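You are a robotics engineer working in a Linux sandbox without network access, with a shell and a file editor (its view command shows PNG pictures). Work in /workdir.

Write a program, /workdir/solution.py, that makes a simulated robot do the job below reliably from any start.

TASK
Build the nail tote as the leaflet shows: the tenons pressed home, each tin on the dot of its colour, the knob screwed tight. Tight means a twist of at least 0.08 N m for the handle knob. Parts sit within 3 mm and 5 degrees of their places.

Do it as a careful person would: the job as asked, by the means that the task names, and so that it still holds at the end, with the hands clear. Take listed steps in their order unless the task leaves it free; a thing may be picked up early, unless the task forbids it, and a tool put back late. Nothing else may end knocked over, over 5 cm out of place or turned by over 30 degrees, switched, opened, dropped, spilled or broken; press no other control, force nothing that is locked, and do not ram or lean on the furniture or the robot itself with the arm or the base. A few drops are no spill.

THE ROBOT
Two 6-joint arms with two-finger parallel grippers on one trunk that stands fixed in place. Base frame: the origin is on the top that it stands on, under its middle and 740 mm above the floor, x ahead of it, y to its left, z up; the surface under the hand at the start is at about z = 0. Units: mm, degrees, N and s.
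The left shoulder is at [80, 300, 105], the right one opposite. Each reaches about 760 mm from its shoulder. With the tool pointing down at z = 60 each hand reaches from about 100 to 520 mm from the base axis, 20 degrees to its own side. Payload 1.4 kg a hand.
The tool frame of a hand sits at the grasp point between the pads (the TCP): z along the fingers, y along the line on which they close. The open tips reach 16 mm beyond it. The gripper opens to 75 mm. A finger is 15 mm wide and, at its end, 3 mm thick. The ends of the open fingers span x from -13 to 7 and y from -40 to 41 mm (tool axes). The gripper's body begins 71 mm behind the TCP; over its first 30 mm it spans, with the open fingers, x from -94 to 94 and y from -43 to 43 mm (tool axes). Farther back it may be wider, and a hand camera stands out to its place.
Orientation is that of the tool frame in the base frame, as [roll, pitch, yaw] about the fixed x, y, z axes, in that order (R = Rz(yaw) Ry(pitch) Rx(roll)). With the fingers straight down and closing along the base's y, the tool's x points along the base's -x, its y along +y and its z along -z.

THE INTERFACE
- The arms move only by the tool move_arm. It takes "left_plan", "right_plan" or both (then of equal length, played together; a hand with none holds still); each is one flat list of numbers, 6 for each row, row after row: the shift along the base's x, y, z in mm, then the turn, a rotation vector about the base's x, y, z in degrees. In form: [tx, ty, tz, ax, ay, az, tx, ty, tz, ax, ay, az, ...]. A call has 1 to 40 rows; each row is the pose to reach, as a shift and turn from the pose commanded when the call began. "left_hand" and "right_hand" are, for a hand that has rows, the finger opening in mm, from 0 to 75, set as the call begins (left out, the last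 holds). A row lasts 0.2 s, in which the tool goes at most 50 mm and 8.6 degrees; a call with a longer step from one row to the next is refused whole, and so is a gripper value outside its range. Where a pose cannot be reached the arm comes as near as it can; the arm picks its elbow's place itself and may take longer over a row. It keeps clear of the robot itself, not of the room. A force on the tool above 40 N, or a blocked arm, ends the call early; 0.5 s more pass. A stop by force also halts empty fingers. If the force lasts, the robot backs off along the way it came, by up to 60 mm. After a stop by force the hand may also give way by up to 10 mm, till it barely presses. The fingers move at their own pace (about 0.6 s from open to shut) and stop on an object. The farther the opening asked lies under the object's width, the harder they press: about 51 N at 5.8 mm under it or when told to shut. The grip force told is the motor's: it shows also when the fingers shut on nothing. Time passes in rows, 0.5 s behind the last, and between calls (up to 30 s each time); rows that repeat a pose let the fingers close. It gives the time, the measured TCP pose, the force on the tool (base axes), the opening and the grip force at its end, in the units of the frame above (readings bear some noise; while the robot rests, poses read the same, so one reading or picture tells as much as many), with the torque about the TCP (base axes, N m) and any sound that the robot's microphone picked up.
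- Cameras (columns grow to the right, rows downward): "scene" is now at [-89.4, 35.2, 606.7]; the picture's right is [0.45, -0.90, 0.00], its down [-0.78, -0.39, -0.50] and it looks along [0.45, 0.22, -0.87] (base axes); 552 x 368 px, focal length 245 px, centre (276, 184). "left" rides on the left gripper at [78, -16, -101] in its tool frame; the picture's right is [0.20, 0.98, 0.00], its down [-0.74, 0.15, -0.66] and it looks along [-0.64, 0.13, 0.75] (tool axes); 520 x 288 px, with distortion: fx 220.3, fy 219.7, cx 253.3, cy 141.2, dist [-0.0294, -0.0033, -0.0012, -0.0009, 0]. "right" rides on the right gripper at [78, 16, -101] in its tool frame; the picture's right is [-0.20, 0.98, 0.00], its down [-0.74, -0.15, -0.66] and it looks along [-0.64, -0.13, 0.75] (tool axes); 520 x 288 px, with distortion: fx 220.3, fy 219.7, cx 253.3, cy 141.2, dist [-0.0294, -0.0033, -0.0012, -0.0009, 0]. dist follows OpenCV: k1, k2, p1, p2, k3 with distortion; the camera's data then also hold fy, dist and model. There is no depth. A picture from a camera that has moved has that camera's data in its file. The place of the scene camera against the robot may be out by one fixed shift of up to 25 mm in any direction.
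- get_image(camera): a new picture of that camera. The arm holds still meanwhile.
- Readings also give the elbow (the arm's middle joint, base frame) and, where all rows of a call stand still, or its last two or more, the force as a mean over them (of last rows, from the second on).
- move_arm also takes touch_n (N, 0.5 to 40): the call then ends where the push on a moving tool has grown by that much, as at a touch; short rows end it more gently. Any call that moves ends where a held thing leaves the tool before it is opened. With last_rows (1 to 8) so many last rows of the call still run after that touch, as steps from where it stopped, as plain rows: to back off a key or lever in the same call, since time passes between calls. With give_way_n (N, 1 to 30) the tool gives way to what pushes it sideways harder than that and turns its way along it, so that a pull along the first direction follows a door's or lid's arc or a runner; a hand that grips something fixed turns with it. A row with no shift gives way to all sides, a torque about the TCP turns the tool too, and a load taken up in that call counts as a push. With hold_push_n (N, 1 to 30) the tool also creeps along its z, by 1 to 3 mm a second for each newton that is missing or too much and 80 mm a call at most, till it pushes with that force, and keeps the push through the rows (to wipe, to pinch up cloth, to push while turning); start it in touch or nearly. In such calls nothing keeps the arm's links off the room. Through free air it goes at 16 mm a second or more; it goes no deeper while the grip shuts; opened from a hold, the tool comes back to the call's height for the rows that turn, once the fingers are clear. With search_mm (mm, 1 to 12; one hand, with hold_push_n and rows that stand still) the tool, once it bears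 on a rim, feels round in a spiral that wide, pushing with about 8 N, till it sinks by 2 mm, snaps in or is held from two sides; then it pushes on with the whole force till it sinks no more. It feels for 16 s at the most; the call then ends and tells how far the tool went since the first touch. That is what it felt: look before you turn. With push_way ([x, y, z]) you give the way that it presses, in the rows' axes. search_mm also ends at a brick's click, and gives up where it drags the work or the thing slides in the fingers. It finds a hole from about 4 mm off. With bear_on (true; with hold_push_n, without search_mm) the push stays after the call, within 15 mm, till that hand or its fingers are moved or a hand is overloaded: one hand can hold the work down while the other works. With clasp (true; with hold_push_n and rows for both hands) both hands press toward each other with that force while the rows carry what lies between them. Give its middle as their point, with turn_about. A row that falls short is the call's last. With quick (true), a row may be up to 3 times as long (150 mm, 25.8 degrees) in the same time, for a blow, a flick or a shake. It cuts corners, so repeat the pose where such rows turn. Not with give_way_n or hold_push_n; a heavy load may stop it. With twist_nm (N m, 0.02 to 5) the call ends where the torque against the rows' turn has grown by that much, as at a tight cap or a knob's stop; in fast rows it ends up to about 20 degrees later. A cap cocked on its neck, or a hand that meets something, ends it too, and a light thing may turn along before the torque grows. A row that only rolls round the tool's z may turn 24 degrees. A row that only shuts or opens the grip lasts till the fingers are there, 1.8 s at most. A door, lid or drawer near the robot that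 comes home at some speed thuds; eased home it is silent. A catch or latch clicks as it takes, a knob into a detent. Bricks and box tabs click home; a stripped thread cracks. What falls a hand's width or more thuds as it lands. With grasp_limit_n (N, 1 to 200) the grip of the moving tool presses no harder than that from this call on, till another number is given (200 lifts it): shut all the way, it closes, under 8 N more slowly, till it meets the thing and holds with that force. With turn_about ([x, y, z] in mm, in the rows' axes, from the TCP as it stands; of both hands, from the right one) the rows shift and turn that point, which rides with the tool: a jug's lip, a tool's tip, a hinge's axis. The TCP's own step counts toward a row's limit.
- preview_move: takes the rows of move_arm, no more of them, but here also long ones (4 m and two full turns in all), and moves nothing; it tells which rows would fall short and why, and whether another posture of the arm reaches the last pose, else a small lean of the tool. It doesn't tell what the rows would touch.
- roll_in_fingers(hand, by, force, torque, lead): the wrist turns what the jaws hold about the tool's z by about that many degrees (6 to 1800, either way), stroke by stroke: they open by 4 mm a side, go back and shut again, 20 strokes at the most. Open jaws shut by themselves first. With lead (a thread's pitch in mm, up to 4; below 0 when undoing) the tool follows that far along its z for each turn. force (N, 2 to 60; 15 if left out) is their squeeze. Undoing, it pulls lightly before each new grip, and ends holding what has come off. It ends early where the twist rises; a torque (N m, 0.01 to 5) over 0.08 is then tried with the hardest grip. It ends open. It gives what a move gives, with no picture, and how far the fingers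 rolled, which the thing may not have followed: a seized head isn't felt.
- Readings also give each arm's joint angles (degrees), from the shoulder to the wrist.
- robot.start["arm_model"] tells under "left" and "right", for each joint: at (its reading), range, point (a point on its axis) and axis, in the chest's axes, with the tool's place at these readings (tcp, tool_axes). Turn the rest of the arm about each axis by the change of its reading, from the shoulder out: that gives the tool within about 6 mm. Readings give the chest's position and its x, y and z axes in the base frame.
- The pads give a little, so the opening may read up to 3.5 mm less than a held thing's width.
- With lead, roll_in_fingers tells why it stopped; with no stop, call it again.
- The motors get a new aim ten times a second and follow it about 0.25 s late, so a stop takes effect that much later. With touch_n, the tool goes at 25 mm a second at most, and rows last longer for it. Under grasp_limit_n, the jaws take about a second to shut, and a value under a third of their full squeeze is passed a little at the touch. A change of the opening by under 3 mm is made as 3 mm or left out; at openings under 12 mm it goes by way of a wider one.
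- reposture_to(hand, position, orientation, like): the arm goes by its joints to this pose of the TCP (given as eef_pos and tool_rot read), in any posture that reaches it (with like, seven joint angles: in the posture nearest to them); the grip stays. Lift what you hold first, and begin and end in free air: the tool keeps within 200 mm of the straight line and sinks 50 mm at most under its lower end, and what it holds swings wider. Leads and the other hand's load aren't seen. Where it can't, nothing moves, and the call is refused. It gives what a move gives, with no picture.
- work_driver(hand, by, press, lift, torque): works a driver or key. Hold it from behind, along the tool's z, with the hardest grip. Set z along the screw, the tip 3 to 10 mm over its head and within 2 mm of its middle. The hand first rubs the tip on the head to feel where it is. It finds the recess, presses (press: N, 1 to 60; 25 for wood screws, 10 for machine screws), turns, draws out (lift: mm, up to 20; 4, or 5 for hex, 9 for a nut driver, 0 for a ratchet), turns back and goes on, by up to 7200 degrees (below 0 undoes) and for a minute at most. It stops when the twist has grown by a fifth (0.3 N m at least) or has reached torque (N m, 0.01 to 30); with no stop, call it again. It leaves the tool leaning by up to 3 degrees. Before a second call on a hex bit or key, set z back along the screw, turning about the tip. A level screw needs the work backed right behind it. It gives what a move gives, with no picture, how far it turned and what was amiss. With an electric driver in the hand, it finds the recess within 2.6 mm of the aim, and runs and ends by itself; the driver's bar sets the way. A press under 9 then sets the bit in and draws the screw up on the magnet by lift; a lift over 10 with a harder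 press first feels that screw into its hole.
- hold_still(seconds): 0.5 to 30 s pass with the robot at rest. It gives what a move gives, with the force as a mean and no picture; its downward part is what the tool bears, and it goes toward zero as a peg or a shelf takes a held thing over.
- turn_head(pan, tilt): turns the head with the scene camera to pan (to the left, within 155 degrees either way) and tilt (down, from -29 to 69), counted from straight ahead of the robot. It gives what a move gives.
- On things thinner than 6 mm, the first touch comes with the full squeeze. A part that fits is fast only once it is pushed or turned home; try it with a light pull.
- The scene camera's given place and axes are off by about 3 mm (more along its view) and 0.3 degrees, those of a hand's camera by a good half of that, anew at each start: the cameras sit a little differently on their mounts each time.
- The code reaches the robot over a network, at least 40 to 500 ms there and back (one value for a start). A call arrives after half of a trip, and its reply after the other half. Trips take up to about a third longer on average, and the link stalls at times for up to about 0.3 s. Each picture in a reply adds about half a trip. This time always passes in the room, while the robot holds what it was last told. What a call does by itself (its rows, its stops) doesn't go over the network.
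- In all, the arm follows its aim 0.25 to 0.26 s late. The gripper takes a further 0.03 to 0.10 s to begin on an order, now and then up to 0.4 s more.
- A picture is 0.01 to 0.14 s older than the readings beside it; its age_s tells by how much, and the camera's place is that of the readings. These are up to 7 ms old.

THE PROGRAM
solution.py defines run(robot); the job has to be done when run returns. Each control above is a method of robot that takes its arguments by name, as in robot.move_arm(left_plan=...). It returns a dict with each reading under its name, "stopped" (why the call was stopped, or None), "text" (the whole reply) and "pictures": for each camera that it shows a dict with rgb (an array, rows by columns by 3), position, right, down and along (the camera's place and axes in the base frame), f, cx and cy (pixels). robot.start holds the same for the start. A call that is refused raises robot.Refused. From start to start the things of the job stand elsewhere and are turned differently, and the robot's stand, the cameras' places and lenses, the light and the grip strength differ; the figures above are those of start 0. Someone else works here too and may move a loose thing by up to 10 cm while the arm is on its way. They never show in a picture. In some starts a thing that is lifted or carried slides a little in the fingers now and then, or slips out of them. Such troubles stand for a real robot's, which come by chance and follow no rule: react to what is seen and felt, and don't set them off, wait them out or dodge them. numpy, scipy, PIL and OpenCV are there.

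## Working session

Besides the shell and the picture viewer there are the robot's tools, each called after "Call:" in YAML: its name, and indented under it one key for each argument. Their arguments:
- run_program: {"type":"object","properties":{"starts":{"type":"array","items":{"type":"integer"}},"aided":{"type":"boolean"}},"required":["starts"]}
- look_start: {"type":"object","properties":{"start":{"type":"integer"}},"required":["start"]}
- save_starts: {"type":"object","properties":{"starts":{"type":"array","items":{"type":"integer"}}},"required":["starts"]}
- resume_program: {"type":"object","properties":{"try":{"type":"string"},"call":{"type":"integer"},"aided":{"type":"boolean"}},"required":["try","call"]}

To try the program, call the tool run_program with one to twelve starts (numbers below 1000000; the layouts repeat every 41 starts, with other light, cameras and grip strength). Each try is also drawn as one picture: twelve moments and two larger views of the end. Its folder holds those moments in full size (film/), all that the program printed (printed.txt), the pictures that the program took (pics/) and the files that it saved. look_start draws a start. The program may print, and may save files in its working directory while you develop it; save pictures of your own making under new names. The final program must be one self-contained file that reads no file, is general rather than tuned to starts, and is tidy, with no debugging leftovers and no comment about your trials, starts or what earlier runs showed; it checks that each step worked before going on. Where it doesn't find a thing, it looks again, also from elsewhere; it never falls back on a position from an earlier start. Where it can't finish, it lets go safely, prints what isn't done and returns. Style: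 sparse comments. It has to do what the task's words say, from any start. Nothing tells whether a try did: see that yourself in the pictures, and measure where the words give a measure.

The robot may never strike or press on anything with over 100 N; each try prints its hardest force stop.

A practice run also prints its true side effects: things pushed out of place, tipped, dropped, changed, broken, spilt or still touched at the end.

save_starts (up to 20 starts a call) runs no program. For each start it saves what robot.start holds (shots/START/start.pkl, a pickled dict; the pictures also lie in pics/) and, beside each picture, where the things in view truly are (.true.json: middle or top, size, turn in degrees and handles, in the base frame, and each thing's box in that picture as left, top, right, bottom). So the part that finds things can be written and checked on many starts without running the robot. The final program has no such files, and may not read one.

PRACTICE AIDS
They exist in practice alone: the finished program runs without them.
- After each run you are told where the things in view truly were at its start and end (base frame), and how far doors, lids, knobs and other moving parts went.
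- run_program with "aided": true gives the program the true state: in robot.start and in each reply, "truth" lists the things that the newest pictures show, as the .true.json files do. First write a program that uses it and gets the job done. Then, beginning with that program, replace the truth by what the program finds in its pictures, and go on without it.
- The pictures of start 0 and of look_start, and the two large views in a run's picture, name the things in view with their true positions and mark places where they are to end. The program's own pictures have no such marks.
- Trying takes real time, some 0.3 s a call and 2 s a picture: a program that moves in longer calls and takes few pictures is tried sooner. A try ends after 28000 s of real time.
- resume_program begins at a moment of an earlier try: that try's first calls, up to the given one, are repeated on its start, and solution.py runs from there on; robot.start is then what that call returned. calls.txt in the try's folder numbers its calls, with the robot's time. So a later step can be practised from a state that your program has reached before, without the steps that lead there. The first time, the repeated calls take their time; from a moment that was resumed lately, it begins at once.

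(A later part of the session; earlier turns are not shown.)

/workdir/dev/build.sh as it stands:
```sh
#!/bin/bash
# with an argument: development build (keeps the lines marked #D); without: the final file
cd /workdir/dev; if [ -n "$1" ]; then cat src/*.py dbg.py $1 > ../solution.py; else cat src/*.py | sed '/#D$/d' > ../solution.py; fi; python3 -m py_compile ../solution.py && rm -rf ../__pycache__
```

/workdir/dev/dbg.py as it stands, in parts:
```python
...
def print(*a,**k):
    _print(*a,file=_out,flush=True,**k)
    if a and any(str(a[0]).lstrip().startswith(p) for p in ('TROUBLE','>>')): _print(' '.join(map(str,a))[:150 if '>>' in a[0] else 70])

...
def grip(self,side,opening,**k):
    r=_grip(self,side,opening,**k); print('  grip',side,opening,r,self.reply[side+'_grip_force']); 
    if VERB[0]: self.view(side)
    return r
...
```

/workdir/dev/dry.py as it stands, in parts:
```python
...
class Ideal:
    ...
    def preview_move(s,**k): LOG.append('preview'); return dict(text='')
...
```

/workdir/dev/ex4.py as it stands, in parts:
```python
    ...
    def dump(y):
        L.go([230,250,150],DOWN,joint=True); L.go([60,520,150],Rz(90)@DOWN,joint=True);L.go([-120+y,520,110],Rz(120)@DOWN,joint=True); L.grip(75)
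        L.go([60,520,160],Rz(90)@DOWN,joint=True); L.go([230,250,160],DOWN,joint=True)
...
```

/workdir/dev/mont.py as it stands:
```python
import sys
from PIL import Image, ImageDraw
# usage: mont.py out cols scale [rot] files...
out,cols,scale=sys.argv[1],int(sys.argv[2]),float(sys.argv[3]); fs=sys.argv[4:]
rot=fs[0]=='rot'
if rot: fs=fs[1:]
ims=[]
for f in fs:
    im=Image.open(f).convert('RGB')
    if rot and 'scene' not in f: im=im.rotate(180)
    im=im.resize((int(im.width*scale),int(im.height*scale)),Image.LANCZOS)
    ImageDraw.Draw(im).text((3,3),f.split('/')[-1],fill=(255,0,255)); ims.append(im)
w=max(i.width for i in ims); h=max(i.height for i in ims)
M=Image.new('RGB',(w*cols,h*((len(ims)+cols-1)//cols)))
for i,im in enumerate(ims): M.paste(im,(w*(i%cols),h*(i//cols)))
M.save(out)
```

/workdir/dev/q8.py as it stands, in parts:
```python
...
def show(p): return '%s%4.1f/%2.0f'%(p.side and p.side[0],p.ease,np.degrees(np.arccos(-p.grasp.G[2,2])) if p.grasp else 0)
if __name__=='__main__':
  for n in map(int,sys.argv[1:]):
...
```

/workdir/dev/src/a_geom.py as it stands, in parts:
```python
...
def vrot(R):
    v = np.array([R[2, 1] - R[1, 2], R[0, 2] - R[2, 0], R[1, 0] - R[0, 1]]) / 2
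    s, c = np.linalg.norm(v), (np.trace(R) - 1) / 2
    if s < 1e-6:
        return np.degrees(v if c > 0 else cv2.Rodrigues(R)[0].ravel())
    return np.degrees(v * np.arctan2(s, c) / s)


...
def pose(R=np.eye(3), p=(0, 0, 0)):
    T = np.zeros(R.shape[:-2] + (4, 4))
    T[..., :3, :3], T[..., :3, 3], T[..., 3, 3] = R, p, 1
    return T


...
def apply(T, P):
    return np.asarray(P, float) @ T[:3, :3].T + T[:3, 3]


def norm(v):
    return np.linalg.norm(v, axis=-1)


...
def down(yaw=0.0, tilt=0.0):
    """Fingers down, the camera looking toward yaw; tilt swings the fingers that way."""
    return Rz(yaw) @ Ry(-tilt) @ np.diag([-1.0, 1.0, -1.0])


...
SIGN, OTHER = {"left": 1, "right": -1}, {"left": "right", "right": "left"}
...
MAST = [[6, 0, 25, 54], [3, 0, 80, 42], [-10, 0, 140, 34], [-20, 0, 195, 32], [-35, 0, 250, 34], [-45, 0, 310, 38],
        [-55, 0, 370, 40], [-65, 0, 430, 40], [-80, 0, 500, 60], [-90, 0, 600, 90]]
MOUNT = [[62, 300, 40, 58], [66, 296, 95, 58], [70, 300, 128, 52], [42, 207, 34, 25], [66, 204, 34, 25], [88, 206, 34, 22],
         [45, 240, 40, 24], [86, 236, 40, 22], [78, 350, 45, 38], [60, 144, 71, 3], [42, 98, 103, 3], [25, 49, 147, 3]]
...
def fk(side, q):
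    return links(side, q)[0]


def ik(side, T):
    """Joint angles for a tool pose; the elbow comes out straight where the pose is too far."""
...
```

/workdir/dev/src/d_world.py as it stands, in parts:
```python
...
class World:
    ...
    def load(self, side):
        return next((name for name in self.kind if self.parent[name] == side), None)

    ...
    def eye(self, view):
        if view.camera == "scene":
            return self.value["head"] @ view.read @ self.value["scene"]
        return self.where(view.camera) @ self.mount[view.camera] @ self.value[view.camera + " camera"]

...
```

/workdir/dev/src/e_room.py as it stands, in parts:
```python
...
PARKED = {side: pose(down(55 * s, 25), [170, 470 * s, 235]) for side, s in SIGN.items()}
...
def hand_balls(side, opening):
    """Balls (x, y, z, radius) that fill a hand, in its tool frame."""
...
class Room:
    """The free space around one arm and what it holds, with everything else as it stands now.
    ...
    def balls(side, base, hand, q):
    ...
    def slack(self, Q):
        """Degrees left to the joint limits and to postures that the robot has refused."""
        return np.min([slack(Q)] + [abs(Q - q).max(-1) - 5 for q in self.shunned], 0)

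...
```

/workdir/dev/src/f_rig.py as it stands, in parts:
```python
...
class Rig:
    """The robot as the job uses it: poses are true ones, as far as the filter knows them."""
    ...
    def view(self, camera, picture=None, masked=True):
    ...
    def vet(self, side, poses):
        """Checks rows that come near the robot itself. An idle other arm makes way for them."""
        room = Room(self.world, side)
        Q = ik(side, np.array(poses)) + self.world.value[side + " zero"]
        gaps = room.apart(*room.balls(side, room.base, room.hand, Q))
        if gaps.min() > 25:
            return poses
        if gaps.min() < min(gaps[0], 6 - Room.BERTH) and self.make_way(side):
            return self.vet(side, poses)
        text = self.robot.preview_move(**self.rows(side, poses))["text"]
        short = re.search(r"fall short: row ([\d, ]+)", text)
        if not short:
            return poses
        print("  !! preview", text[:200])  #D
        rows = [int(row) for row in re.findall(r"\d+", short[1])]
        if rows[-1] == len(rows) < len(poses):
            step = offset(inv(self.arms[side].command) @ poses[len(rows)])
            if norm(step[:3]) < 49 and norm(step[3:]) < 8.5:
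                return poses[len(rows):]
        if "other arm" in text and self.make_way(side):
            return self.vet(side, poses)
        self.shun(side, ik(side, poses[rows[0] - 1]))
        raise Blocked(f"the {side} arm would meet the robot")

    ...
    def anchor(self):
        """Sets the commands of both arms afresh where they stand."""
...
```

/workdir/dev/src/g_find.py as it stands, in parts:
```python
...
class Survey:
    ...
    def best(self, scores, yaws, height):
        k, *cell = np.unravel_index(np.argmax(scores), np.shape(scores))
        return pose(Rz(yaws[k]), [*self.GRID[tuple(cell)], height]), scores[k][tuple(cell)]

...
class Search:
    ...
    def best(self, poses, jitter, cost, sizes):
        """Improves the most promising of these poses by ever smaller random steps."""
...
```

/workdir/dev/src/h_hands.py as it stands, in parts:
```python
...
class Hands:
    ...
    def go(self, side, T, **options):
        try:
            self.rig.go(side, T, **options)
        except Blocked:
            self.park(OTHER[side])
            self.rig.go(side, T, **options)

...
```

Call:
run_program:
  starts: [3,4]
  aided: true

```text
start 3: the program ran to its end; ended at 195 s after 781 calls; force stops 0; side effects: none; picture: runs/050_start3/film.png
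truly, at the start (base frame, mm): tote floor middle [260.0, 70.0, 7.0], turned -90.0 degrees; long divider middle [385.0, 40.0, 24.0], turned -90.0 degrees; tote side middle [425.0, 40.0, 24.0], turned -90.0 degrees; tote side middle [465.0, 40.0, 24.0], turned -90.0 degrees; red nail tin middle [400.0, -234.0, 29.0], turned 117.0 degrees; yellow nail tin middle [264.0, -120.0, 29.0], turned 79.0 degrees; blue nail tin middle [329.0, -109.0, 29.0], turned -79.0 degrees; white nail tin middle [126.0, -45.0, 29.0], turned -54.0 degrees; black nail tin middle [329.0, -195.0, 29.0], turned 174.0 degrees; orange nail tin middle [171.0, -226.0, 29.0], turned -164.0 degrees; handle rod middle [409.0, 290.0, 22.0], turned 0.0 degrees; cross divider middle [260.0, 247.0, 30.0], turned -90.0 degrees; cross divider middle [260.0, 289.0, 30.0], turned -90.0 degrees; tote end middle [260.0, 331.0, 87.0], turned -90.0 degrees; tote end middle [260.0, 373.0, 87.0], turned -90.0 degrees; handle knob middle [134.0, 156.0, 11.0], turned -103.0 degrees
truly, at the end (base frame, mm): tote floor middle [260.0, 70.0, 7.0], turned -90.0 degrees; long divider middle [385.0, 40.0, 24.0], turned -90.0 degrees; tote side middle [425.0, 40.0, 24.0], turned -90.0 degrees; tote side middle [465.0, 40.0, 24.0], turned -90.0 degrees; red nail tin middle [400.0, -234.0, 29.0], turned 117.0 degrees; yellow nail tin middle [264.0, -120.0, 29.0], turned 79.0 degrees; blue nail tin middle [329.0, -109.0, 29.0], turned -79.0 degrees; white nail tin middle [126.0, -45.0, 29.0], turned -54.0 degrees; black nail tin middle [329.0, -195.0, 29.0], turned 174.0 degrees; orange nail tin middle [171.0, -226.0, 29.0], turned -164.0 degrees; handle rod middle [409.0, 290.0, 22.0], turned 0.0 degrees; cross divider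 middle [260.0, 247.0, 30.0], turned -90.0 degrees; cross divider middle [260.0, 289.0, 30.0], turned -90.0 degrees; tote end middle [260.0, 331.0, 87.0], turned -90.0 degrees; tote end middle [260.0, 373.0, 87.0], turned -90.0 degrees; handle knob middle [134.0, 156.0, 11.0], turned -103.0 degrees
>> left 776

start 4: the program ran to its end; ended at 39 s after 317 calls; force stops 0; side effects: none; picture: runs/050_start4/film.png
truly, at the start (base frame, mm): tote floor middle [213.0, 55.0, 7.0], turned -17.0 degrees; long divider middle [435.0, 40.0, 24.0], turned -90.0 degrees; tote side middle [475.0, 40.0, 24.0], turned -90.0 degrees; tote side middle [515.0, 40.0, 24.0], turned -90.0 degrees; red nail tin middle [384.0, 156.0, 29.0], turned 2.0 degrees; yellow nail tin middle [404.0, -141.0, 29.0], turned -38.0 degrees; blue nail tin middle [537.0, -195.0, 29.0], turned -147.0 degrees; white nail tin middle [231.0, -214.0, 29.0], turned -125.0 degrees; black nail tin middle [441.0, -213.0, 29.0], turned -58.0 degrees; orange nail tin middle [306.0, -213.0, 29.0], turned -165.0 degrees; handle rod middle [459.0, 290.0, 22.0], turned 0.0 degrees; cross divider middle [310.0, 247.0, 30.0], turned -90.0 degrees; cross divider middle [310.0, 289.0, 30.0], turned -90.0 degrees; tote end middle [310.0, 331.0, 87.0], turned -90.0 degrees; tote end middle [310.0, 373.0, 87.0], turned -90.0 degrees; handle knob middle [233.0, -95.0, 11.0], turned 145.0 degrees
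truly, at the end (base frame, mm): tote floor middle [213.0, 55.0, 7.0], turned -17.0 degrees; long divider middle [435.0, 40.0, 24.0], turned -90.0 degrees; tote side middle [475.0, 40.0, 24.0], turned -90.0 degrees; tote side middle [515.0, 40.0, 24.0], turned -90.0 degrees; red nail tin middle [384.0, 156.0, 29.0], turned 2.0 degrees; yellow nail tin middle [404.0, -141.0, 29.0], turned -38.0 degrees; white nail tin middle [231.0, -214.0, 29.0], turned -125.0 degrees; black nail tin middle [441.0, -213.0, 29.0], turned -58.0 degrees; orange nail tin middle [306.0, -213.0, 29.0], turned -165.0 degrees; handle rod middle [459.0, 290.0, 22.0], turned 0.0 degrees; cross divider middle [310.0, 247.0, 30.0], turned -90.0 degrees; cross divider middle [310.0, 289.0, 30.0], turned -90.0 degrees; tote end middle [310.0, 331.0, 87.0], turned -90.0 degrees; tote end middle [310.0, 373.0, 87.0], turned -90.0 degrees; handle knob middle [233.0, -95.0, 11.0], turned 145.0 degrees; gauge beam middle [435.0, -395.0, 10.0], turned -90.0 degrees
>> right 312
```

```bash
cd /workdir/dev; cat > q33.py <<'EOF'
from lib import *
import collections
D=[]
for r in ('050_start3','050_start4'):
    for side,x,y,yaw,tilt,Q,ap,text in pickle.load(open(f'../runs/{r}/prev.pkl','rb')):
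        m=re.search(r"fall short: row ([\d, ]+)", text); rows=[int(k) for k in re.findall(r"\d+",m[1])] if m else []
        D.append((side,x,y,yaw,round(tilt),Q,ap,rows,text))
if __name__=='__main__':
    print(collections.Counter(re.sub(r'[\d.]+','#',d[8].split('(')[-1])[:90] for d in D).most_common(8))
    for side in SIGN:
        for lo in range(-25,30,5):
            s=[d for d in D if d[0]==side and lo<=d[6][1:].min()<lo+5]
            print(side,lo,len(s),'ok %.2f'%np.mean([not set(d[7])&{8,9,10} for d in s]) if s else '', 'path bad %.2f'%np.mean([min(d[7]+[99])<7 for d in s]) if s else '')
    for xy in dict.fromkeys((d[1],d[2]) for d in D):
        print(xy,end=' ')
        for side in SIGN:
            s=[d for d in D if d[0]==side and (d[1],d[2])==xy]; ok=[d for d in s if not set(d[7])&{8,9,10}]
            print(side[0],'%d/%d'%(len(ok),len(s)),dict(collections.Counter(d[4] for d in ok)),end=' ')
        print()
EOF
python3 q33.py
```

```text
[("row #: the arm would meet the robot's body; short by # mm and # degrees; no clear posture ", 454), ('every row is in reach', 302), ("row #: the arm would meet the robot's body; short by # mm and # degrees; another posture o", 123), ('row #: the arm would meet the other arm; short by # mm and # degrees; no clear posture rea', 82), ('row #: the arm would meet the other arm; short by # mm and # degrees; another posture of t', 66), ('# is at the shoulder); short by # mm and # degrees; another posture of the arm reaches the', 31), ('# is at the shoulder); short by # mm and # degrees; no clear posture reaches the last pose', 30)]
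left -25 46 ok 0.11 path bad 0.28
left -20 112 ok 0.06 path bad 0.36
left -15 103 ok 0.08 path bad 0.23
left -10 87 ok 0.20 path bad 0.32
left -5 120 ok 0.46 path bad 0.23
left 0 79 ok 0.56 path bad 0.18
left 5 67 ok 0.52 path bad 0.31
left 10 35 ok 0.43 path bad 0.51
left 15 37 ok 0.46 path bad 0.54
left 20 31 ok 0.45 path bad 0.71
left 25 20 ok 0.50 path bad 0.65
right -25 33 ok 0.00 path bad 0.88
right -20 65 ok 0.02 path bad 0.74
right -15 43 ok 0.02 path bad 0.65
right -10 45 ok 0.36 path bad 0.42
right -5 67 ok 0.60 path bad 0.39
right 0 34 ok 0.85 path bad 0.24
right 5 17 ok 0.82 path bad 0.18
right 10 4 ok 0.75 path bad 0.25
right 15 3 ok 1.00 path bad 0.00
right 20 1 ok 1.00 path bad 0.00
right 25 0  
(11, 190) l 1/56 {0: 1} r 0/20 {} 
(38, 172) l 0/68 {} r 1/31 {90: 1} 
(-20, 200) l 7/63 {0: 3, 15: 2, 30: 1, -15: 1} r 0/16 {} 
(-20, 160) l 38/89 {0: 11, 15: 9, 30: 8, 42: 3, 50: 2, -15: 3, -30: 1, -42: 1} r 5/25 {42: 2, 50: 2, 90: 1} 
(10, 150) l 34/85 {0: 9, 15: 11, 30: 4, 42: 1, -15: 3, -30: 4, -42: 2} r 12/28 {42: 3, 50: 4, 90: 1, -15: 1, -30: 2, -42: 1} 
(40, 140) l 41/96 {0: 12, 15: 12, 30: 3, -15: 6, -30: 5, -42: 3} r 26/42 {0: 2, 30: 6, 42: 5, 50: 4, 90: 1, -15: 3, -30: 3, -42: 2} 
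(70, 160) l 14/80 {0: 2, 15: 1, -15: 6, -30: 4, -42: 1} r 15/43 {30: 3, 42: 3, 50: 4, 90: 1, -15: 1, -30: 1, -42: 2} 
(10, 110) l 52/92 {0: 6, 15: 10, 30: 9, 42: 7, 50: 5, -15: 6, -30: 5, -42: 4} r 28/49 {0: 3, 15: 5, 30: 6, 42: 3, 50: 2, -15: 4, -30: 3, -42: 2} 
(-10, 240) l 0/16 {} r 0/5 {} 
(-30, 120) l 46/90 {0: 4, 15: 13, 30: 7, 42: 7, 50: 5, -15: 3, -30: 4, -42: 3} r 14/34 {0: 1, 30: 2, 42: 3, 50: 2, -15: 2, -30: 2, -42: 2} 
(140, 250) l 0/23 {} r 7/19 {42: 2, 50: 2, 90: 3} 
(10, 380) l 0/18 {} r 0/0 {} 
```

```bash
cd /workdir/dev; cat > q34.py <<'EOF'
from q33 import *
for xy in ((11,190),(38,172)):
    L=[]
    for side,x,y,yaw,tilt,Q,ap,rows,text in D:
        if (x,y)==xy:
            m=re.findall(r"row (\d+): ([^;]*); short by ([\d.]+) mm and ([\d.]+)",text)
            if not rows or min(rows)>=9: L.append((side[0],tilt,yaw,rows,[(a,b[-8:],c,d) for a,b,c,d in m],Q[-1].round(),ap[-1].round(),'another' in text))
    print(xy,len(L))
    for l in L: print('  ',*l)
EOF
python3 q34.py; python3 mont.py /tmp/a.png 2 0.75 ../runs/049_start15/o190_l.jpg ../runs/049_start15/o191_l.jpg ../runs/049_start15/o192_s.jpg ../runs/049_start25/o180_s.jpg
```

```text
(11, 190) 1
   l 0 195 [] [] [127. -24. 148.  56.  90. -38.] 2.0 False
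(38, 172) 8
   l 0 270 [9, 10] [('9', "t's body", '19.0', '0.0')] [ 97. -18. 144.  53.  90.   7.] -8.0 False
   l -15 270 [10] [('10', "t's body", '8.0', '0.0')] [ 96.  -1. 135.  61.  88.   6.] -20.0 False
   l -30 285 [9, 10] [('9', "t's body", '11.0', '0.0')] [ 88.  14. 127.  68.  84.  11.] -0.0 False
   r 42 105 [10] [('10', "t's body", '14.0', '0.0')] [ 90.  22. 110.   6.  80. -11.] -6.0 False
   r 42 120 [9, 10] [('9', "t's body", '8.0', '0.0')] [ 87.  25. 106.  12.  69. -26.] -10.0 False
   r 50 105 [9, 10] [('9', "t's body", '17.0', '0.0')] [ 89.  20. 120.  -9.  78. -10.] -9.0 False
   r 50 120 [10] [('10', "t's body", '18.0', '0.0')] [ 85.  22. 115.  -2.  64. -24.] -8.0 False
   r 90 135 [] [] [ 74.  45. 130. -85.  29.   0.] -2.0 False
```

View /tmp/a.png

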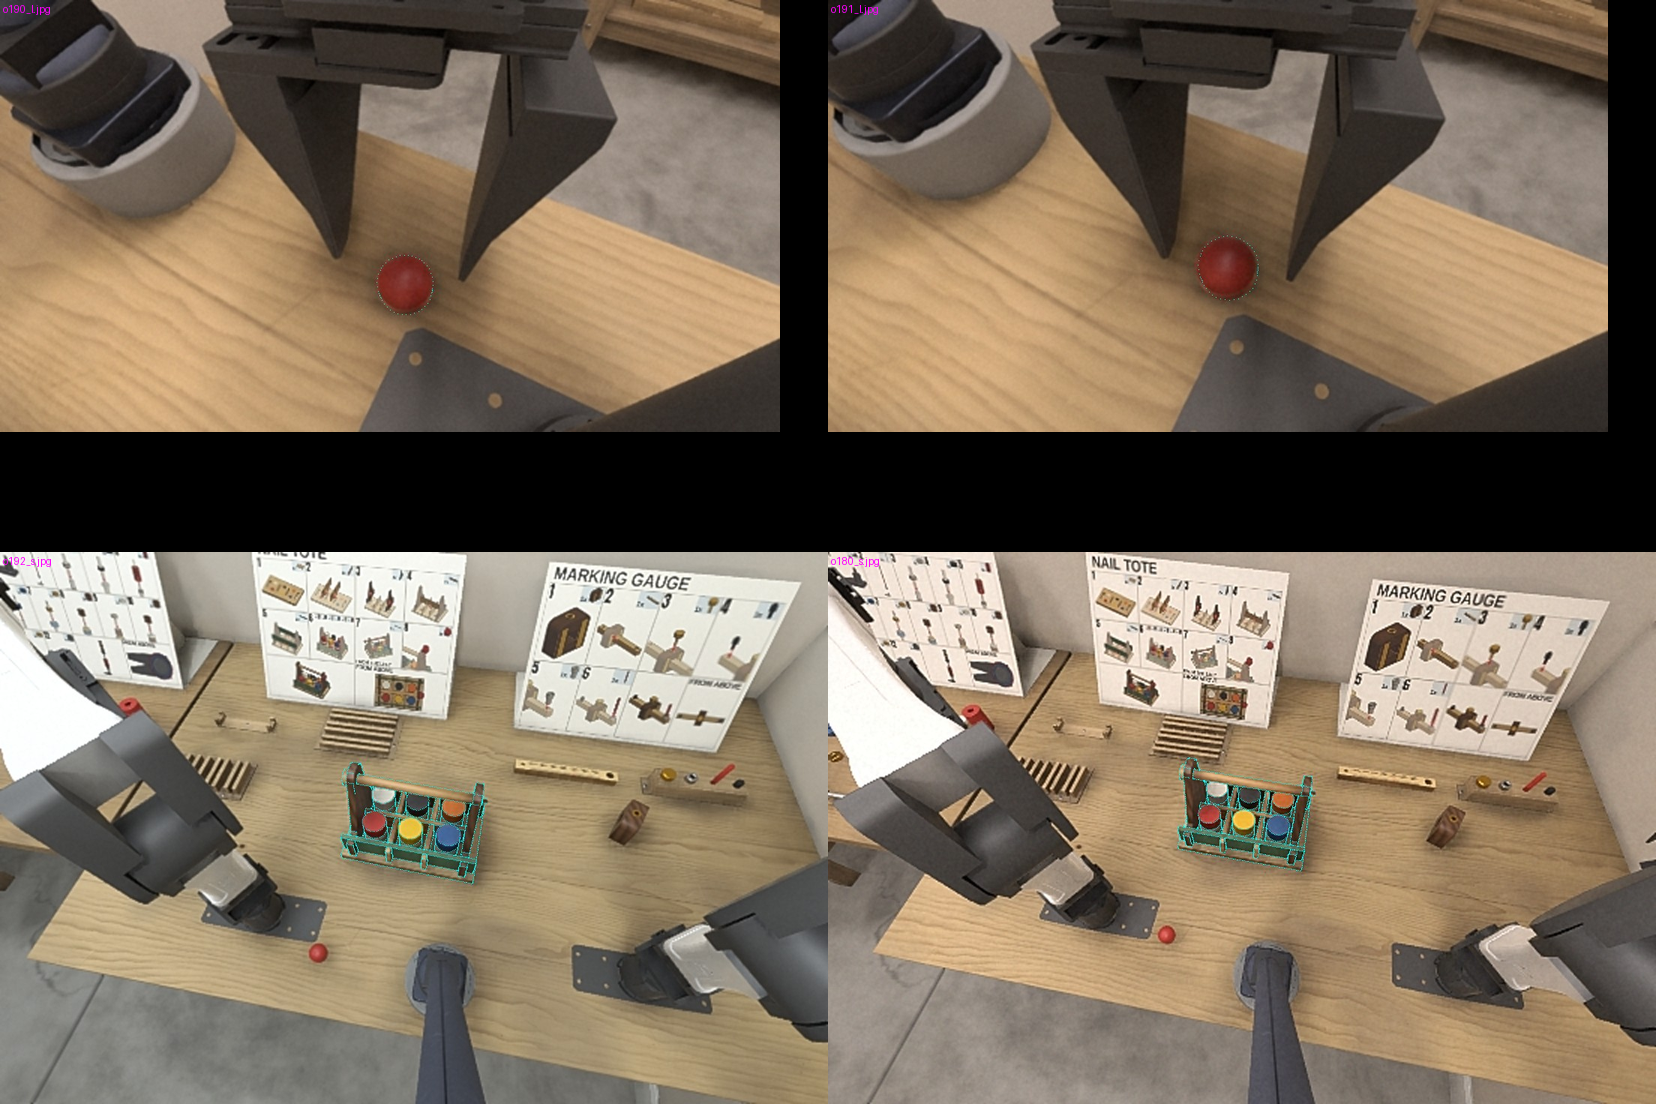

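```bash
cd /workdir/dev; cat q29.py | head -60; ls ../runs/04[348]*/prev.pkl; python3 - <<'EOF'
from q33 import *
import collections
print(collections.Counter(re.sub(r'[\d.]+','#',d[8])[:140] for d in D if 'shoulder' in d[8]).most_common(3))
EOF
```

```text
from lib import *
import collections
acc=collections.defaultdict(list); low=[]
for run in sorted(glob.glob('../runs/047_*')+glob.glob('../runs/046_*')):
    prev=None
    for l in open(run+'/log.txt'):
        p=l.split()
        if p[:1]==['see'] and p[2] in 'lr' and prev and prev[2] in 'lr' and prev[2]!=p[2]:
            d=pickle.load(open(run+'/s%03d.pkl'%int(p[1]),'rb'))[0]; d0=pickle.load(open(run+'/s%03d.pkl'%int(prev[1]),'rb'))[0]; sh=dict(zip(p[3::2],map(float,p[4::2])))
            for n,par in d['parent'].items():
                if par in SIGN and par[0]==prev[2] and all(abs(d['joints'][s]-d0['joints'][s]).max()<.05 for s in SIGN):
                    s=sh.get(n.replace(' ',''),0); acc[d['kind'][n]].append(s)
                    if s<.35: low.append((os.path.basename(run),int(p[1]),n,s))
        prev=p if p[:1]==['see'] else None
for k,v in acc.items(): print(k,len(v),np.percentile(v,[1,5,10,25,50,90]))
print(len(low))
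for run,k,n,s in low[::max(1,len(low)//40)]:
    w,v,names,a=replay(run,k); w.tone=getattr(w,'tone',{})
    S=Search(w,n); S.add(v); S.add(replay(run,k-1)[1]); T,sc=S.in_hand(); tool=w.where(w.parent[n])
    print(run,k,n,s,'score %.2f -> %.2f'%(S.score(w.where(n)[None],1.,110)[0],sc),offset(inv(tool)@T@inv(w.where(n))@tool)[[0,2,4]].round(1))
../runs/043_start0/prev.pkl
../runs/043_start1/prev.pkl
../runs/048_start15/prev.pkl
[('left hand would fall short: row #, #, #, #, # (row #: joint # at its end (# is at the shoulder); short by # mm and # degrees; another postur', 16), ('left hand would fall short: row #, #, #, #, # (row #: joint # at its end (# is at the shoulder); short by # mm and # degrees; no clear postu', 13), ('left hand would fall short: row #, #, #, #, #, # (row #: joint # at its end (# is at the shoulder); short by # mm and # degrees; no clear po', 9)]
```

```bash
cd /workdir/dev; cat > q35.py <<'EOF'
from q33 import *
B=[];FREE=[]
def parse(text):
    m=re.search(r"fall short: row ([\d, ]+)", text); rows=[int(k) for k in re.findall(r"\d+",m[1])] if m else []
    d=re.search(r"row (\d+): ([^;]*); short by ([\d.]+) mm and ([\d.]+)",text)
    return rows,d
for side,x,y,yaw,tilt,Q,text in pickle.load(open('../runs/048_start15/prev.pkl','rb')):
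    rows,d=parse(text)
    if not rows: FREE+=[(side,q) for q in Q[[-1,-4,-8,-14]]]
    elif rows[0]>4 and 'body' in d[2]: B.append((side,(Q[rows[0]-3]+Q[rows[0]-4])/2)); FREE+=[(side,q) for q in Q[:rows[0]-5:6]]
for side,x,y,yaw,tilt,Q,ap,rows,text in D:
    rows,d=parse(text)
    if not rows: FREE+=[(side,q) for q in Q]
    elif rows[0]>7 and 'body' in d[2] and float(d[4])<.6:
        a,b=Q[rows[0]-8],Q[rows[0]-7]; L=norm(fk(side,a)[:3,3]-fk(side,b)[:3,3]); B.append((side,b+(a-b)*min(float(d[3])/L,1)))
if __name__=='__main__':
  print(len(B),len(FREE))
  def boxd(P,lo,hi): return norm(np.maximum(np.maximum(np.array(lo)-P,P-np.array(hi)),0))
  for op in (0,50,75):
    out=[]
    for side,q in B:
        T=fk(side,q)
        if T[2,3]>70 or T[1,3]<140: continue
        h=hand_balls(side,op); P=apply(T,h[:,:3]); d=boxd(P,[24,200,0],[96,400,5])-h[:,3]; out.append([d.min(),*h[d.argmin()],*T[:3,3]])
    out=np.array(out); print(op,len(out),np.percentile(out[:,0],[5,25,50,75,95]))
    if op==50: print(out[::6].round())
EOF
python3 q35.py
```

```text
470 2132
0 159 [30.08 42.65 49.91 54.97 60.61]
50 159 [17.47 27.09 36.72 45.15 53.53]
[[  27.    4.   27.    9.    2.  -20.  180.   26.]
 [  45.    5.   27.   14.    2.   -0.  200.   67.]
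 [  30.    5.  -27.   14.    2.  100.  200.   46.]
 [  23.    5.  -27.   14.    2.  -20.  200.   30.]
 [  18.   -7.   27.   14.    2.   40.  160.   30.]
 [  49.    5.  -27.   14.    2.   17.  191.   69.]
 [  44.    5.   27.   14.    2.  -19.  201.   61.]
 [  50.   -7.   27.   14.    2.  -22.  200.   61.]
 [  55.    5.  -27.   14.    2.   -9.  197.   68.]
 [  41.   -7.   27.   14.    2.  -12.  192.   60.]
 [  60.    5.  -27.   14.    2.  -13.  164.   56.]
 [  22.   80.  -16. -104.   20.   -4.  164.   35.]
 [  27.   -7.   27.   14.    2.    8.  150.   33.]
 [  37.    4.   27.    9.    2.    7.  159.   33.]
 [  39.    5.  -27.   14.    2.   34.  156.   53.]
 [  41.   -7.   27.   14.    2.   23.  150.   57.]
 [  35.    5.  -27.   14.    2.   49.  145.   36.]
 [  42.    5.  -27.   14.    2.   57.  150.   50.]
 [  44.    5.  -27.   14.    2.   57.  157.   53.]
 [  40.  -52.   34.  -39.    9.   57.  144.   57.]
 [  48.    5.   27.   14.    2.   62.  168.   67.]
 [  25.   -7.  -27.   14.    2.   41.  160.   31.]
 [  53.    2.  -29.  -15.    4.   -6.  187.   65.]
 [  35.    5.  -27.   14.    2.   32.  150.   46.]
 [  20.   -7.  -27.   14.    2.   76.  154.   28.]
 [  17.    5.  -27.   14.    2.   83.  157.   28.]
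 [  27.    5.   27.   14.    2.  140.  231.   41.]]
75 159 [ 9.22 23.05 33.23 43.53 53.39]
```

```bash
cd /workdir/dev; cat > q36.py <<'EOF'
from q35 import *
from scipy.optimize import least_squares
def sel(L): 
    T=np.array([fk(s,q) for s,q in L]); k=(T[:,1,3]>135)&(T[:,2,3]<100); sg=np.array([SIGN[s] for s,q in L]); Q=np.array([q for s,q in L]); k&=(205-Q[:,2]-Q[:,3]>0)|(abs(Q[:,5])>30)
    return T[k],sg[k]
TB,SB=sel(B); TF,SF=sel(FREE); print(len(TB),len(TF))
def model(p,T,S):
    lo,hi=p[:3],p[3:6]; H=p[6:].reshape(-1,4); H=np.r_[H,H*[1,-1,1,1]]
    t=np.linspace(0,1,6)[:,None]; n=len(H)//2
    H=np.vstack([H[a]*(1-t)+H[a+1]*t for a in (0,n)]+[H[2:n],H[n+2:]])
    P=np.einsum('nab,kb->nka',T[:,:3,:3],H[:,:3])+T[:,None,:3,3]
    d=np.maximum(lo-P,P-hi); return (norm(np.maximum(d,0))+np.minimum(d.max(-1),0)-H[:,3]).min(1)
def res(p): return np.r_[model(p,TB,SB),2*np.minimum(model(p,TF,SF),0),0.02*(p-p0)]
rng=np.random.default_rng(0); best=[]
for k in range(14):
    p0=np.r_[40,210,0,80,400,20, 0,25,10,25, -30,25,-45,35, 80,0,-104,35, -60,20,-85,35]+rng.normal(size=22)*8*(k>0)
    r=least_squares(res,p0,loss='soft_l1',f_scale=2,max_nfev=60); best.append((r.cost,r.x))
for c,p in sorted(best,key=lambda b:b[0])[:4]:
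    print(round(c),p.round(),np.percentile(model(p,TB,SB),[5,25,50,75,95]).round(1),(model(p,TF,SF)<-2).sum())
EOF
python3 q36.py
```

```text
352 925
971 [ -18.  141.  100.  131.  414.   30.   -2.   -0.    8.   37.  -17.   12.  -41.   35.   98.   11. -115.   35.  -45.    3.  -87.   44.] [-1.7 -0.3  0.9  2.6  7.2] 0
1037 [ -36.  109.   56.  172.  397.   74.   -3.  -30.    8.   -7.  -36.   38.  -49.   -8.  102.  -15.  -98.  -14.  -64.   29. -105.   -1.] [-1.7 -0.6  0.8  2.9  7.4] 1
1145 [ -31.  131.   49.  151.  396.   76.   -0.   -0.   10.  -10.  -20.   12.  -39.  -13.   98.   -6. -110.  -10.  -85.   -0. -108.   16.] [-2.1 -0.6  0.9  2.4  9.3] 10
1476 [ -1. 159. 122. 112. 400.  -8.  -1.  -3.   9.  74. -20.  52. -99.  58.  88. -18. -91.  66. -64.  -0. -47.  76.] [-4.5 -1.   1.   2.9  8.1] 7
```

```bash
cd /workdir/dev; cat > ex24.py <<'EOF'
@guarded
def run(robot):
    rig = Rig(robot); out=[]; rig.anchor(); w=rig.world
    for s in SIGN: rig.view(s, robot.start['pictures'][s], False)
    for s in SIGN: rig.go(s,PARKED[s],opening=50)
    def rows(side, Ts):
        S = rig.arms[side].command
        return [float(v) for T in Ts for v in np.r_[T[:3, 3] - S[:3, 3], vrot(T[:3, :3] @ S[:3, :3].T)]]
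    for side,yaw,tilt in (('right',105,42),('left',200,0)):
      for op in (0,75):
        rig.go(side,pose(down(-20*SIGN[side],10),[260,160*SIGN[side],150]),opening=op); rig.grip(side,op)
        for x in range(-60,141,20):
          for y in range(130,211,10):
            st=np.array([pose(down(yaw,tilt),[x,y,z]) for z in np.linspace(130,5,6)]); Q=ik(side,st)
            if slack(Q).min()<0: continue
            q0=rig.arms[side].aim; qm=q0.copy(); qm[0]=Q[0,0]; qm[5]=Q[0,5]+25*np.sign(Q[0,5])
            mid=[fk(side,q0+(qm-q0)*t) for t in np.linspace(0,1,5)[1:]]+[fk(side,qm+(Q[0]-qm)*t) for t in (.3,.6)]
            try: r=robot.preview_move(**{side+'_plan':rows(side,mid+list(st))})
            except robot.Refused as e: print('ref',str(e)[:100]); continue
            out.append((side,op,x,y,r['text']))
      rig.go(side,PARKED[side])
    pickle.dump(out,open('prev.pkl','wb')); print('>>',side,len(out))
EOF
./build.sh ex24.py
```

```text
(no output)
```

Call:
run_program:
  starts: [3]

```text
start 3: the program ran to its end; ended at 122 s after 402 calls; force stops 0; side effects: none; picture: runs/051_start3/film.png
truly, at the start (base frame, mm): tote floor middle [260.0, 70.0, 7.0], turned -90.0 degrees; long divider middle [385.0, 40.0, 24.0], turned -90.0 degrees; tote side middle [425.0, 40.0, 24.0], turned -90.0 degrees; tote side middle [465.0, 40.0, 24.0], turned -90.0 degrees; red nail tin middle [400.0, -234.0, 29.0], turned 117.0 degrees; yellow nail tin middle [264.0, -120.0, 29.0], turned 79.0 degrees; blue nail tin middle [329.0, -109.0, 29.0], turned -79.0 degrees; white nail tin middle [126.0, -45.0, 29.0], turned -54.0 degrees; black nail tin middle [329.0, -195.0, 29.0], turned 174.0 degrees; orange nail tin middle [171.0, -226.0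, 29.0], turned -164.0 degrees; handle rod middle [409.0, 290.0, 22.0], turned 0.0 degrees; cross divider middle [260.0, 247.0, 30.0], turned -90.0 degrees; cross divider middle [260.0, 289.0, 30.0], turned -90.0 degrees; tote end middle [260.0, 331.0, 87.0], turned -90.0 degrees; tote end middle [260.0, 373.0, 87.0], turned -90.0 degrees; handle knob middle [134.0, 156.0, 11.0], turned -103.0 degrees
truly, at the end (base frame, mm): tote floor middle [260.0, 70.0, 7.0], turned -90.0 degrees; long divider middle [385.0, 40.0, 24.0], turned -90.0 degrees; tote side middle [425.0, 40.0, 24.0], turned -90.0 degrees; tote side middle [465.0, 40.0, 24.0], turned -90.0 degrees; red nail tin middle [400.0, -234.0, 29.0], turned 117.0 degrees; yellow nail tin middle [264.0, -120.0, 29.0], turned 79.0 degrees; blue nail tin middle [329.0, -109.0, 29.0], turned -79.0 degrees; white nail tin middle [126.0, -45.0, 29.0], turned -54.0 degrees; black nail tin middle [329.0, -195.0, 29.0], turned 174.0 degrees; orange nail tin middle [171.0, -226.0, 29.0], turned -164.0 degrees; handle rod middle [409.0, 290.0, 22.0], turned 0.0 degrees; cross divider middle [260.0, 247.0, 30.0], turned -90.0 degrees; cross divider middle [260.0, 289.0, 30.0], turned -90.0 degrees; tote end middle [260.0, 331.0, 87.0], turned -90.0 degrees; tote end middle [260.0, 373.0, 87.0], turned -90.0 degrees; handle knob middle [134.0, 156.0, 11.0], turned -103.0 degrees
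>> left 388
```

```bash
cd /workdir/dev; cat > q37.py <<'EOF'
from q35 import *
O=pickle.load(open(sorted(glob.glob('../runs/05*/prev.pkl'))[-1],'rb'))
for side in ('right','left'):
  for op in (0,75):
    print(side,op,'x:',*['%4d'%x for x in range(-60,141,20)])
    for y in range(210,129,-10):
        line=''
        for x in range(-60,141,20):
            t=[o[4] for o in O if o[:4]==(side,op,x,y)]
            if not t: line+='    .'; continue
            rows,d=parse(t[0])
            if not rows: line+='    0'; continue
            k=int(d[1])
            line+='    P' if k<=7 else ' %3d%s'%(130-25*(k-7)+float(d[3]),' ' if 'body' in d[2] else 'a')
        print('   y=%d  '%y,line)
EOF
python3 q37.py
```

```text
right 0 x:  -60  -40  -20    0   20   40   60   80  100  120  140
   y=210       P    P    P    P    P    P    P    P  74   10     0
   y=200       P    P    P    P    P    P    P  74   72     0    0
   y=190       P    P    P    P    P    P    P  74   65     0    0
   y=180       P    P    P    P    P    P  73   69     0    0    0
   y=170       P    P    P    P  65   31   22     0    0    0    0
   y=160       P    P    P    P  74   33     0    0    0    0    0
   y=150       P    P    P    P  76   33     0    0    0    0    0
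   y=140       P    P    P    P  77   34     0    0    0    0    0
   y=130       P    P    P    P  78   35     0    0    0    0    0
right 75 x:  -60  -40  -20    0   20   40   60   80  100  120  140
   y=210       P    P    P    P    P    P    P  74   74   74   70 
   y=200       P    P    P    P    P    P    P  74   74   74   63 
   y=190       P    P    P    P    P    P    P  68   72   68     0
   y=180       P    P    P    P    P    P  67     0  63     0    0
   y=170       P    P    P    P    P  69     0    0    0    0    0
   y=160       P    P    P    P    P  32     0    0    0    0    0
   y=150       P    P    P    P    P  33     0    0    0    0    0
   y=140       P    P    P    P    P  34     0    0    0    0    0
   y=130       P    P    P    P    P  34     0    0    0    0    0
left 0 x:  -60  -40  -20    0   20   40   60   80  100  120  140
   y=210       P    P    .    P    P    P    P    .    .    .  33 
   y=200       P    P    P    P    P    P    P    P  68   43   26 
   y=190       P    P    P    P    P    P    P    P  43   27   11 
   y=180       P    P    P    P    P    P    P    P  16     0    0
   y=170       P    P    P    P    P    P    P    P    0    0    0
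   y=160       P    P    P    P    P    P    P    P    0    0    0
   y=150       P    P    P    P    P    P    P    0    0    0    0
   y=140       P    P    P    P    P    P    P    0    0    0    0
   y=130       P    P    P    P    P    P    P    0    0    0    0
left 75 x:  -60  -40  -20    0   20   40   60   80  100  120  140
   y=210       P    P    .    P    P    P    P    .    .    . 103 
   y=200       P    P    P    P    P    P    P    P 116   97   81 
   y=190       P    P    P    P    P    P    P    P  87   75   53 
   y=180       P    P    P    P    P    P    P    P  75   75   49 
   y=170       P    P    P    P    P    P    P    P  75   67   44 
   y=160       P    P    P    P    P    P    P  75   75   54   33 
   y=150       P    P    P    P    P    P    P  75   49   28     0
   y=140       P    P    P    P    P    P    P  38   20     0    0
   y=130       P    P    P    P    P    P    P  14     0    0    0
```

```bash
cd /workdir/dev; cat > q38.py <<'EOF'
from q35 import *
from scipy.optimize import least_squares
BB=[(s,q,50) for s,q in B]; FF=[(s,q,50) for s,q in FREE]
for side,op,x,y,text in pickle.load(open('../runs/051_start3/prev.pkl','rb')):
    yaw,tilt={'right':(105,42),'left':(200,0)}[side]; rows,d=parse(text); at=lambda z:(side,ik(side,pose(down(yaw,tilt),[x,y,z])),op)
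    if not rows: FF+=[at(z) for z in (5,30,55)]
    elif int(d[1])>7 and 'body' in d[2]: BB.append(at(130-25*(int(d[1])-7)+float(d[3])))
def pack(L):
    T=np.array([fk(s,q) for s,q,o in L]); Q=np.array([q for s,q,o in L]); S=np.array([SIGN[s] for s,q,o in L]); O=np.array([o for s,q,o in L])
    ok=(205-Q[:,2]-Q[:,3]>0)|(abs(Q[:,5])>24)
    P=np.array([Room.balls(s,np.eye(4),hand_balls(s,o),q)[0] for s,q,o in L]); R=Room.balls('left',np.eye(4),hand_balls('left',50),Q[0])[1]
    return T[ok],S[ok],O[ok],P[ok],R,Q[ok]
PB,PF=pack(BB),pack(FF)
def boxd(P,lo,hi): d=np.maximum(lo-P,P-hi); return norm(np.maximum(d,0))+np.minimum(d.max(-1),0)
if __name__=='__main__':
  print(len(PB[0]),len(PF[0]))
  M=np.array(MAST+MOUNT[:3],float)
  def other(D): return (norm(D[3][:,:,None]-M[:,:3])-M[:,3]-D[4][:,None]).min((1,2))
  oB,oF=other(PB),other(PF); print(np.percentile(oB,[5,25,50,75,95]),np.percentile(oF,[1,5,25]))
  kB=oB>14; kF=PF[0][:,2,3]<110
  def model(p,D,k):
    T,S,O,P=[a[k] for a in D[:4]]; lo,hi=np.r_[p[0],p[1],-50],np.r_[p[2],420,p[3]]
    d=(boxd(P[:,:64:1],lo,hi)-D[4][:64]).min(1)-p[4]; d=np.minimum(d,(boxd(P[:,64:],lo,hi)-D[4][64:]).min(1)-p[5])
    for x,y,z,r in p[6:].reshape(-1,4):
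        for s in (-1,1):
            c=np.c_[np.full(len(O),x),s*(O/2+y),np.full(len(O),z)]; d=np.minimum(d,boxd(np.einsum('nab,nb->na',T[:,:3,:3],c)+T[:,:3,3],lo,hi)-r)
    return d
  rng=np.random.default_rng(0)
  for extra in ([],[-30,10,-30,30],[-30,10,-30,30,-5,5,0,20]):
    best=[]
    for k in range(3):
        p0=np.r_[24,200,96,40,20,20,extra]; p0=p0+rng.normal(size=len(p0))*6*(k>0)
        r=least_squares(lambda p:np.r_[model(p,PB,kB),2*np.minimum(model(p,PF,kF),0),0.02*(p-p0)],p0,loss='soft_l1',f_scale=2,max_nfev=30); best.append((r.cost,r.x))
    c,p=min(best,key=lambda b:b[0]); print(kB.sum(),round(c),p.round(),np.percentile(model(p,PB,kB),[5,25,50,75,95]).round(1),(model(p,PF,kF)<-2).sum(),flush=True)
EOF
timeout 550 python3 q38.py
```

```text
520 2367
[-16.45  -2.56  15.37  29.31  43.31] [-22.73 -11.68   9.41]
273 1023 [ -4. 162. 123.  90. -30. -39.] [-2.5 -1.   0.8  3.2  6.3] 15
273 998 [ -2. 164. 120.  87. -28. -37. -13.  42. -28. -43.] [-2.4 -1.   0.8  3.1  5.8] 15
273 873 [ -3. 162. 114.  89. -30. -38.   3.  30.  22. -36.  11.  32. -21. -40.] [-2.1 -0.9  0.5  2.3  6.5] 8
```

```bash
cd /workdir/dev; cat > q39.py <<'EOF'
from q38 import *
import collections
R=PB[4]; nh=len(hand_balls('left',50))
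def plate(D):
    d=boxd(D[3],np.array([26,192,-50]),np.array([93,408,60]))-R; d[:,64:]+=8; return d.min(1)
pb,pf=plate(PB),plate(PF); print('plate boundary',np.percentile(pb[pb<10],[5,25,50,75,95]),(pb<10).sum(),'free',np.percentile(pf,[.1,1,3]))
M=np.array(MAST+MOUNT[:3],float)
def near(D,k):
    d=norm(D[3][k][:,:,None]-M[:,:3])-M[:,3]-R[:,None]; f=d.reshape(len(d),-1).argmin(1); return f//len(M),f%len(M),d.min((1,2))
for name,D,k in (('B',PB,pb>10),('F',PF,pf>-99)):
    i,j,d=near(D,k); acc=collections.defaultdict(list)
    for a,b,c,s in zip(i,j,d,D[1][k]):
        if name=='B' or c<0: acc[(int(s),'finger' if a<64 else 'palm' if a<114 else 'motor' if a<116 else 'cam' if a<nh else 'limb%d'%(a-nh),int(b))].append(c)
    for key,v in sorted(acc.items()):
        if len(v)>2: print(name,key,M[key[2]],len(v),np.percentile(v,[0,25,50,75,100]).round())
EOF
python3 q39.py
```

```text
plate boundary [-4.54 -1.23  1.03  3.95  6.96] 351 free [-3.73 -0.27  3.89]
B (-1, 'cam', 0) [ 6.  0. 25. 54.] 16 [-15. -13. -11. -10.  -6.]
B (-1, 'cam', 1) [ 3.  0. 80. 42.] 6 [-21. -19. -17. -13.  -9.]
B (-1, 'cam', 3) [-20.   0. 195.  32.] 3 [-26. -23. -19. -15. -12.]
B (-1, 'palm', 1) [ 3.  0. 80. 42.] 5 [-9. -5. -3.  0.  3.]
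B (1, 'cam', 11) [ 66. 296.  95.  58.] 21 [-6.  2.  4. 10. 15.]
B (1, 'cam', 12) [ 70. 300. 128.  52.] 45 [-17.  -9.  -5.   1.  10.]
B (1, 'finger', 0) [ 6.  0. 25. 54.] 4 [-5. -4. -2.  2. 12.]
B (1, 'finger', 1) [ 3.  0. 80. 42.] 8 [-10.  -7.  -7.  -6.  -3.]
B (1, 'finger', 11) [ 66. 296.  95.  58.] 10 [ 2.  7. 12. 16. 18.]
B (1, 'finger', 12) [ 70. 300. 128.  52.] 5 [2. 2. 3. 3. 5.]
B (1, 'limb11', 2) [-10.   0. 140.  34.] 3 [-21. -15. -10.  -7.  -5.]
B (1, 'limb11', 3) [-20.   0. 195.  32.] 8 [-25. -16. -13. -10.  -5.]
B (1, 'limb11', 4) [-35.   0. 250.  34.] 5 [-26. -14.  -8.  -3.  -1.]
B (1, 'limb11', 5) [-45.   0. 310.  38.] 3 [-42. -33. -24. -20. -17.]
B (1, 'palm', 1) [ 3.  0. 80. 42.] 5 [-7. -3. -3.  0.  2.]
F (-1, 'cam', 0) [ 6.  0. 25. 54.] 13 [-11.  -7.  -4.  -1.  -0.]
F (-1, 'cam', 1) [ 3.  0. 80. 42.] 4 [-9. -6. -4. -3. -1.]
F (-1, 'cam', 2) [-10.   0. 140.  34.] 4 [-12.  -9.  -6.  -3.  -2.]
F (-1, 'cam', 3) [-20.   0. 195.  32.] 6 [-27. -15. -10.  -6.  -0.]
F (-1, 'finger', 11) [ 66. 296.  95.  58.] 19 [-30. -11.  -7.  -4.  -0.]
F (-1, 'finger', 12) [ 70. 300. 128.  52.] 5 [-16.  -4.  -2.  -2.  -0.]
F (-1, 'limb3', 5) [-45.   0. 310.  38.] 5 [-26. -22. -22. -15. -13.]
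F (-1, 'limb3', 6) [-55.   0. 370.  40.] 9 [-21. -18. -16. -15.  -7.]
F (-1, 'limb4', 5) [-45.   0. 310.  38.] 12 [-45. -21. -17.  -3.  -1.]
F (-1, 'limb4', 6) [-55.   0. 370.  40.] 11 [-45. -33. -23. -18.  -0.]
F (-1, 'limb5', 5) [-45.   0. 310.  38.] 5 [-9. -4. -3. -2. -0.]
F (-1, 'limb5', 6) [-55.   0. 370.  40.] 7 [-24.  -3.  -3.  -2.  -1.]
F (-1, 'palm', 2) [-10.   0. 140.  34.] 4 [-20. -16. -14. -11.  -6.]
F (-1, 'palm', 3) [-20.   0. 195.  32.] 5 [-23. -18. -12.  -5.  -2.]
F (1, 'cam', 11) [ 66. 296.  95.  58.] 3 [-3. -3. -2. -1. -1.]
F (1, 'cam', 12) [ 70. 300. 128.  52.] 3 [-11.  -8.  -6.  -4.  -3.]
F (1, 'finger', 1) [ 3.  0. 80. 42.] 5 [-5. -4. -4. -3. -3.]
F (1, 'limb11', 2) [-10.   0. 140.  34.] 7 [-16. -13.  -8.  -2.  -0.]
F (1, 'limb11', 3) [-20.   0. 195.  32.] 80 [-24. -17. -11.  -6.  -2.]
F (1, 'limb11', 4) [-35.   0. 250.  34.] 77 [-26. -12.  -9.  -4.  -0.]
F (1, 'limb11', 5) [-45.   0. 310.  38.] 13 [-20. -18. -13.  -2.  -0.]
F (1, 'limb11', 6) [-55.   0. 370.  40.] 5 [-33. -11. -11. -10.  -3.]
F (1, 'palm', 2) [-10.   0. 140.  34.] 3 [-4. -2. -1. -1. -0.]
```

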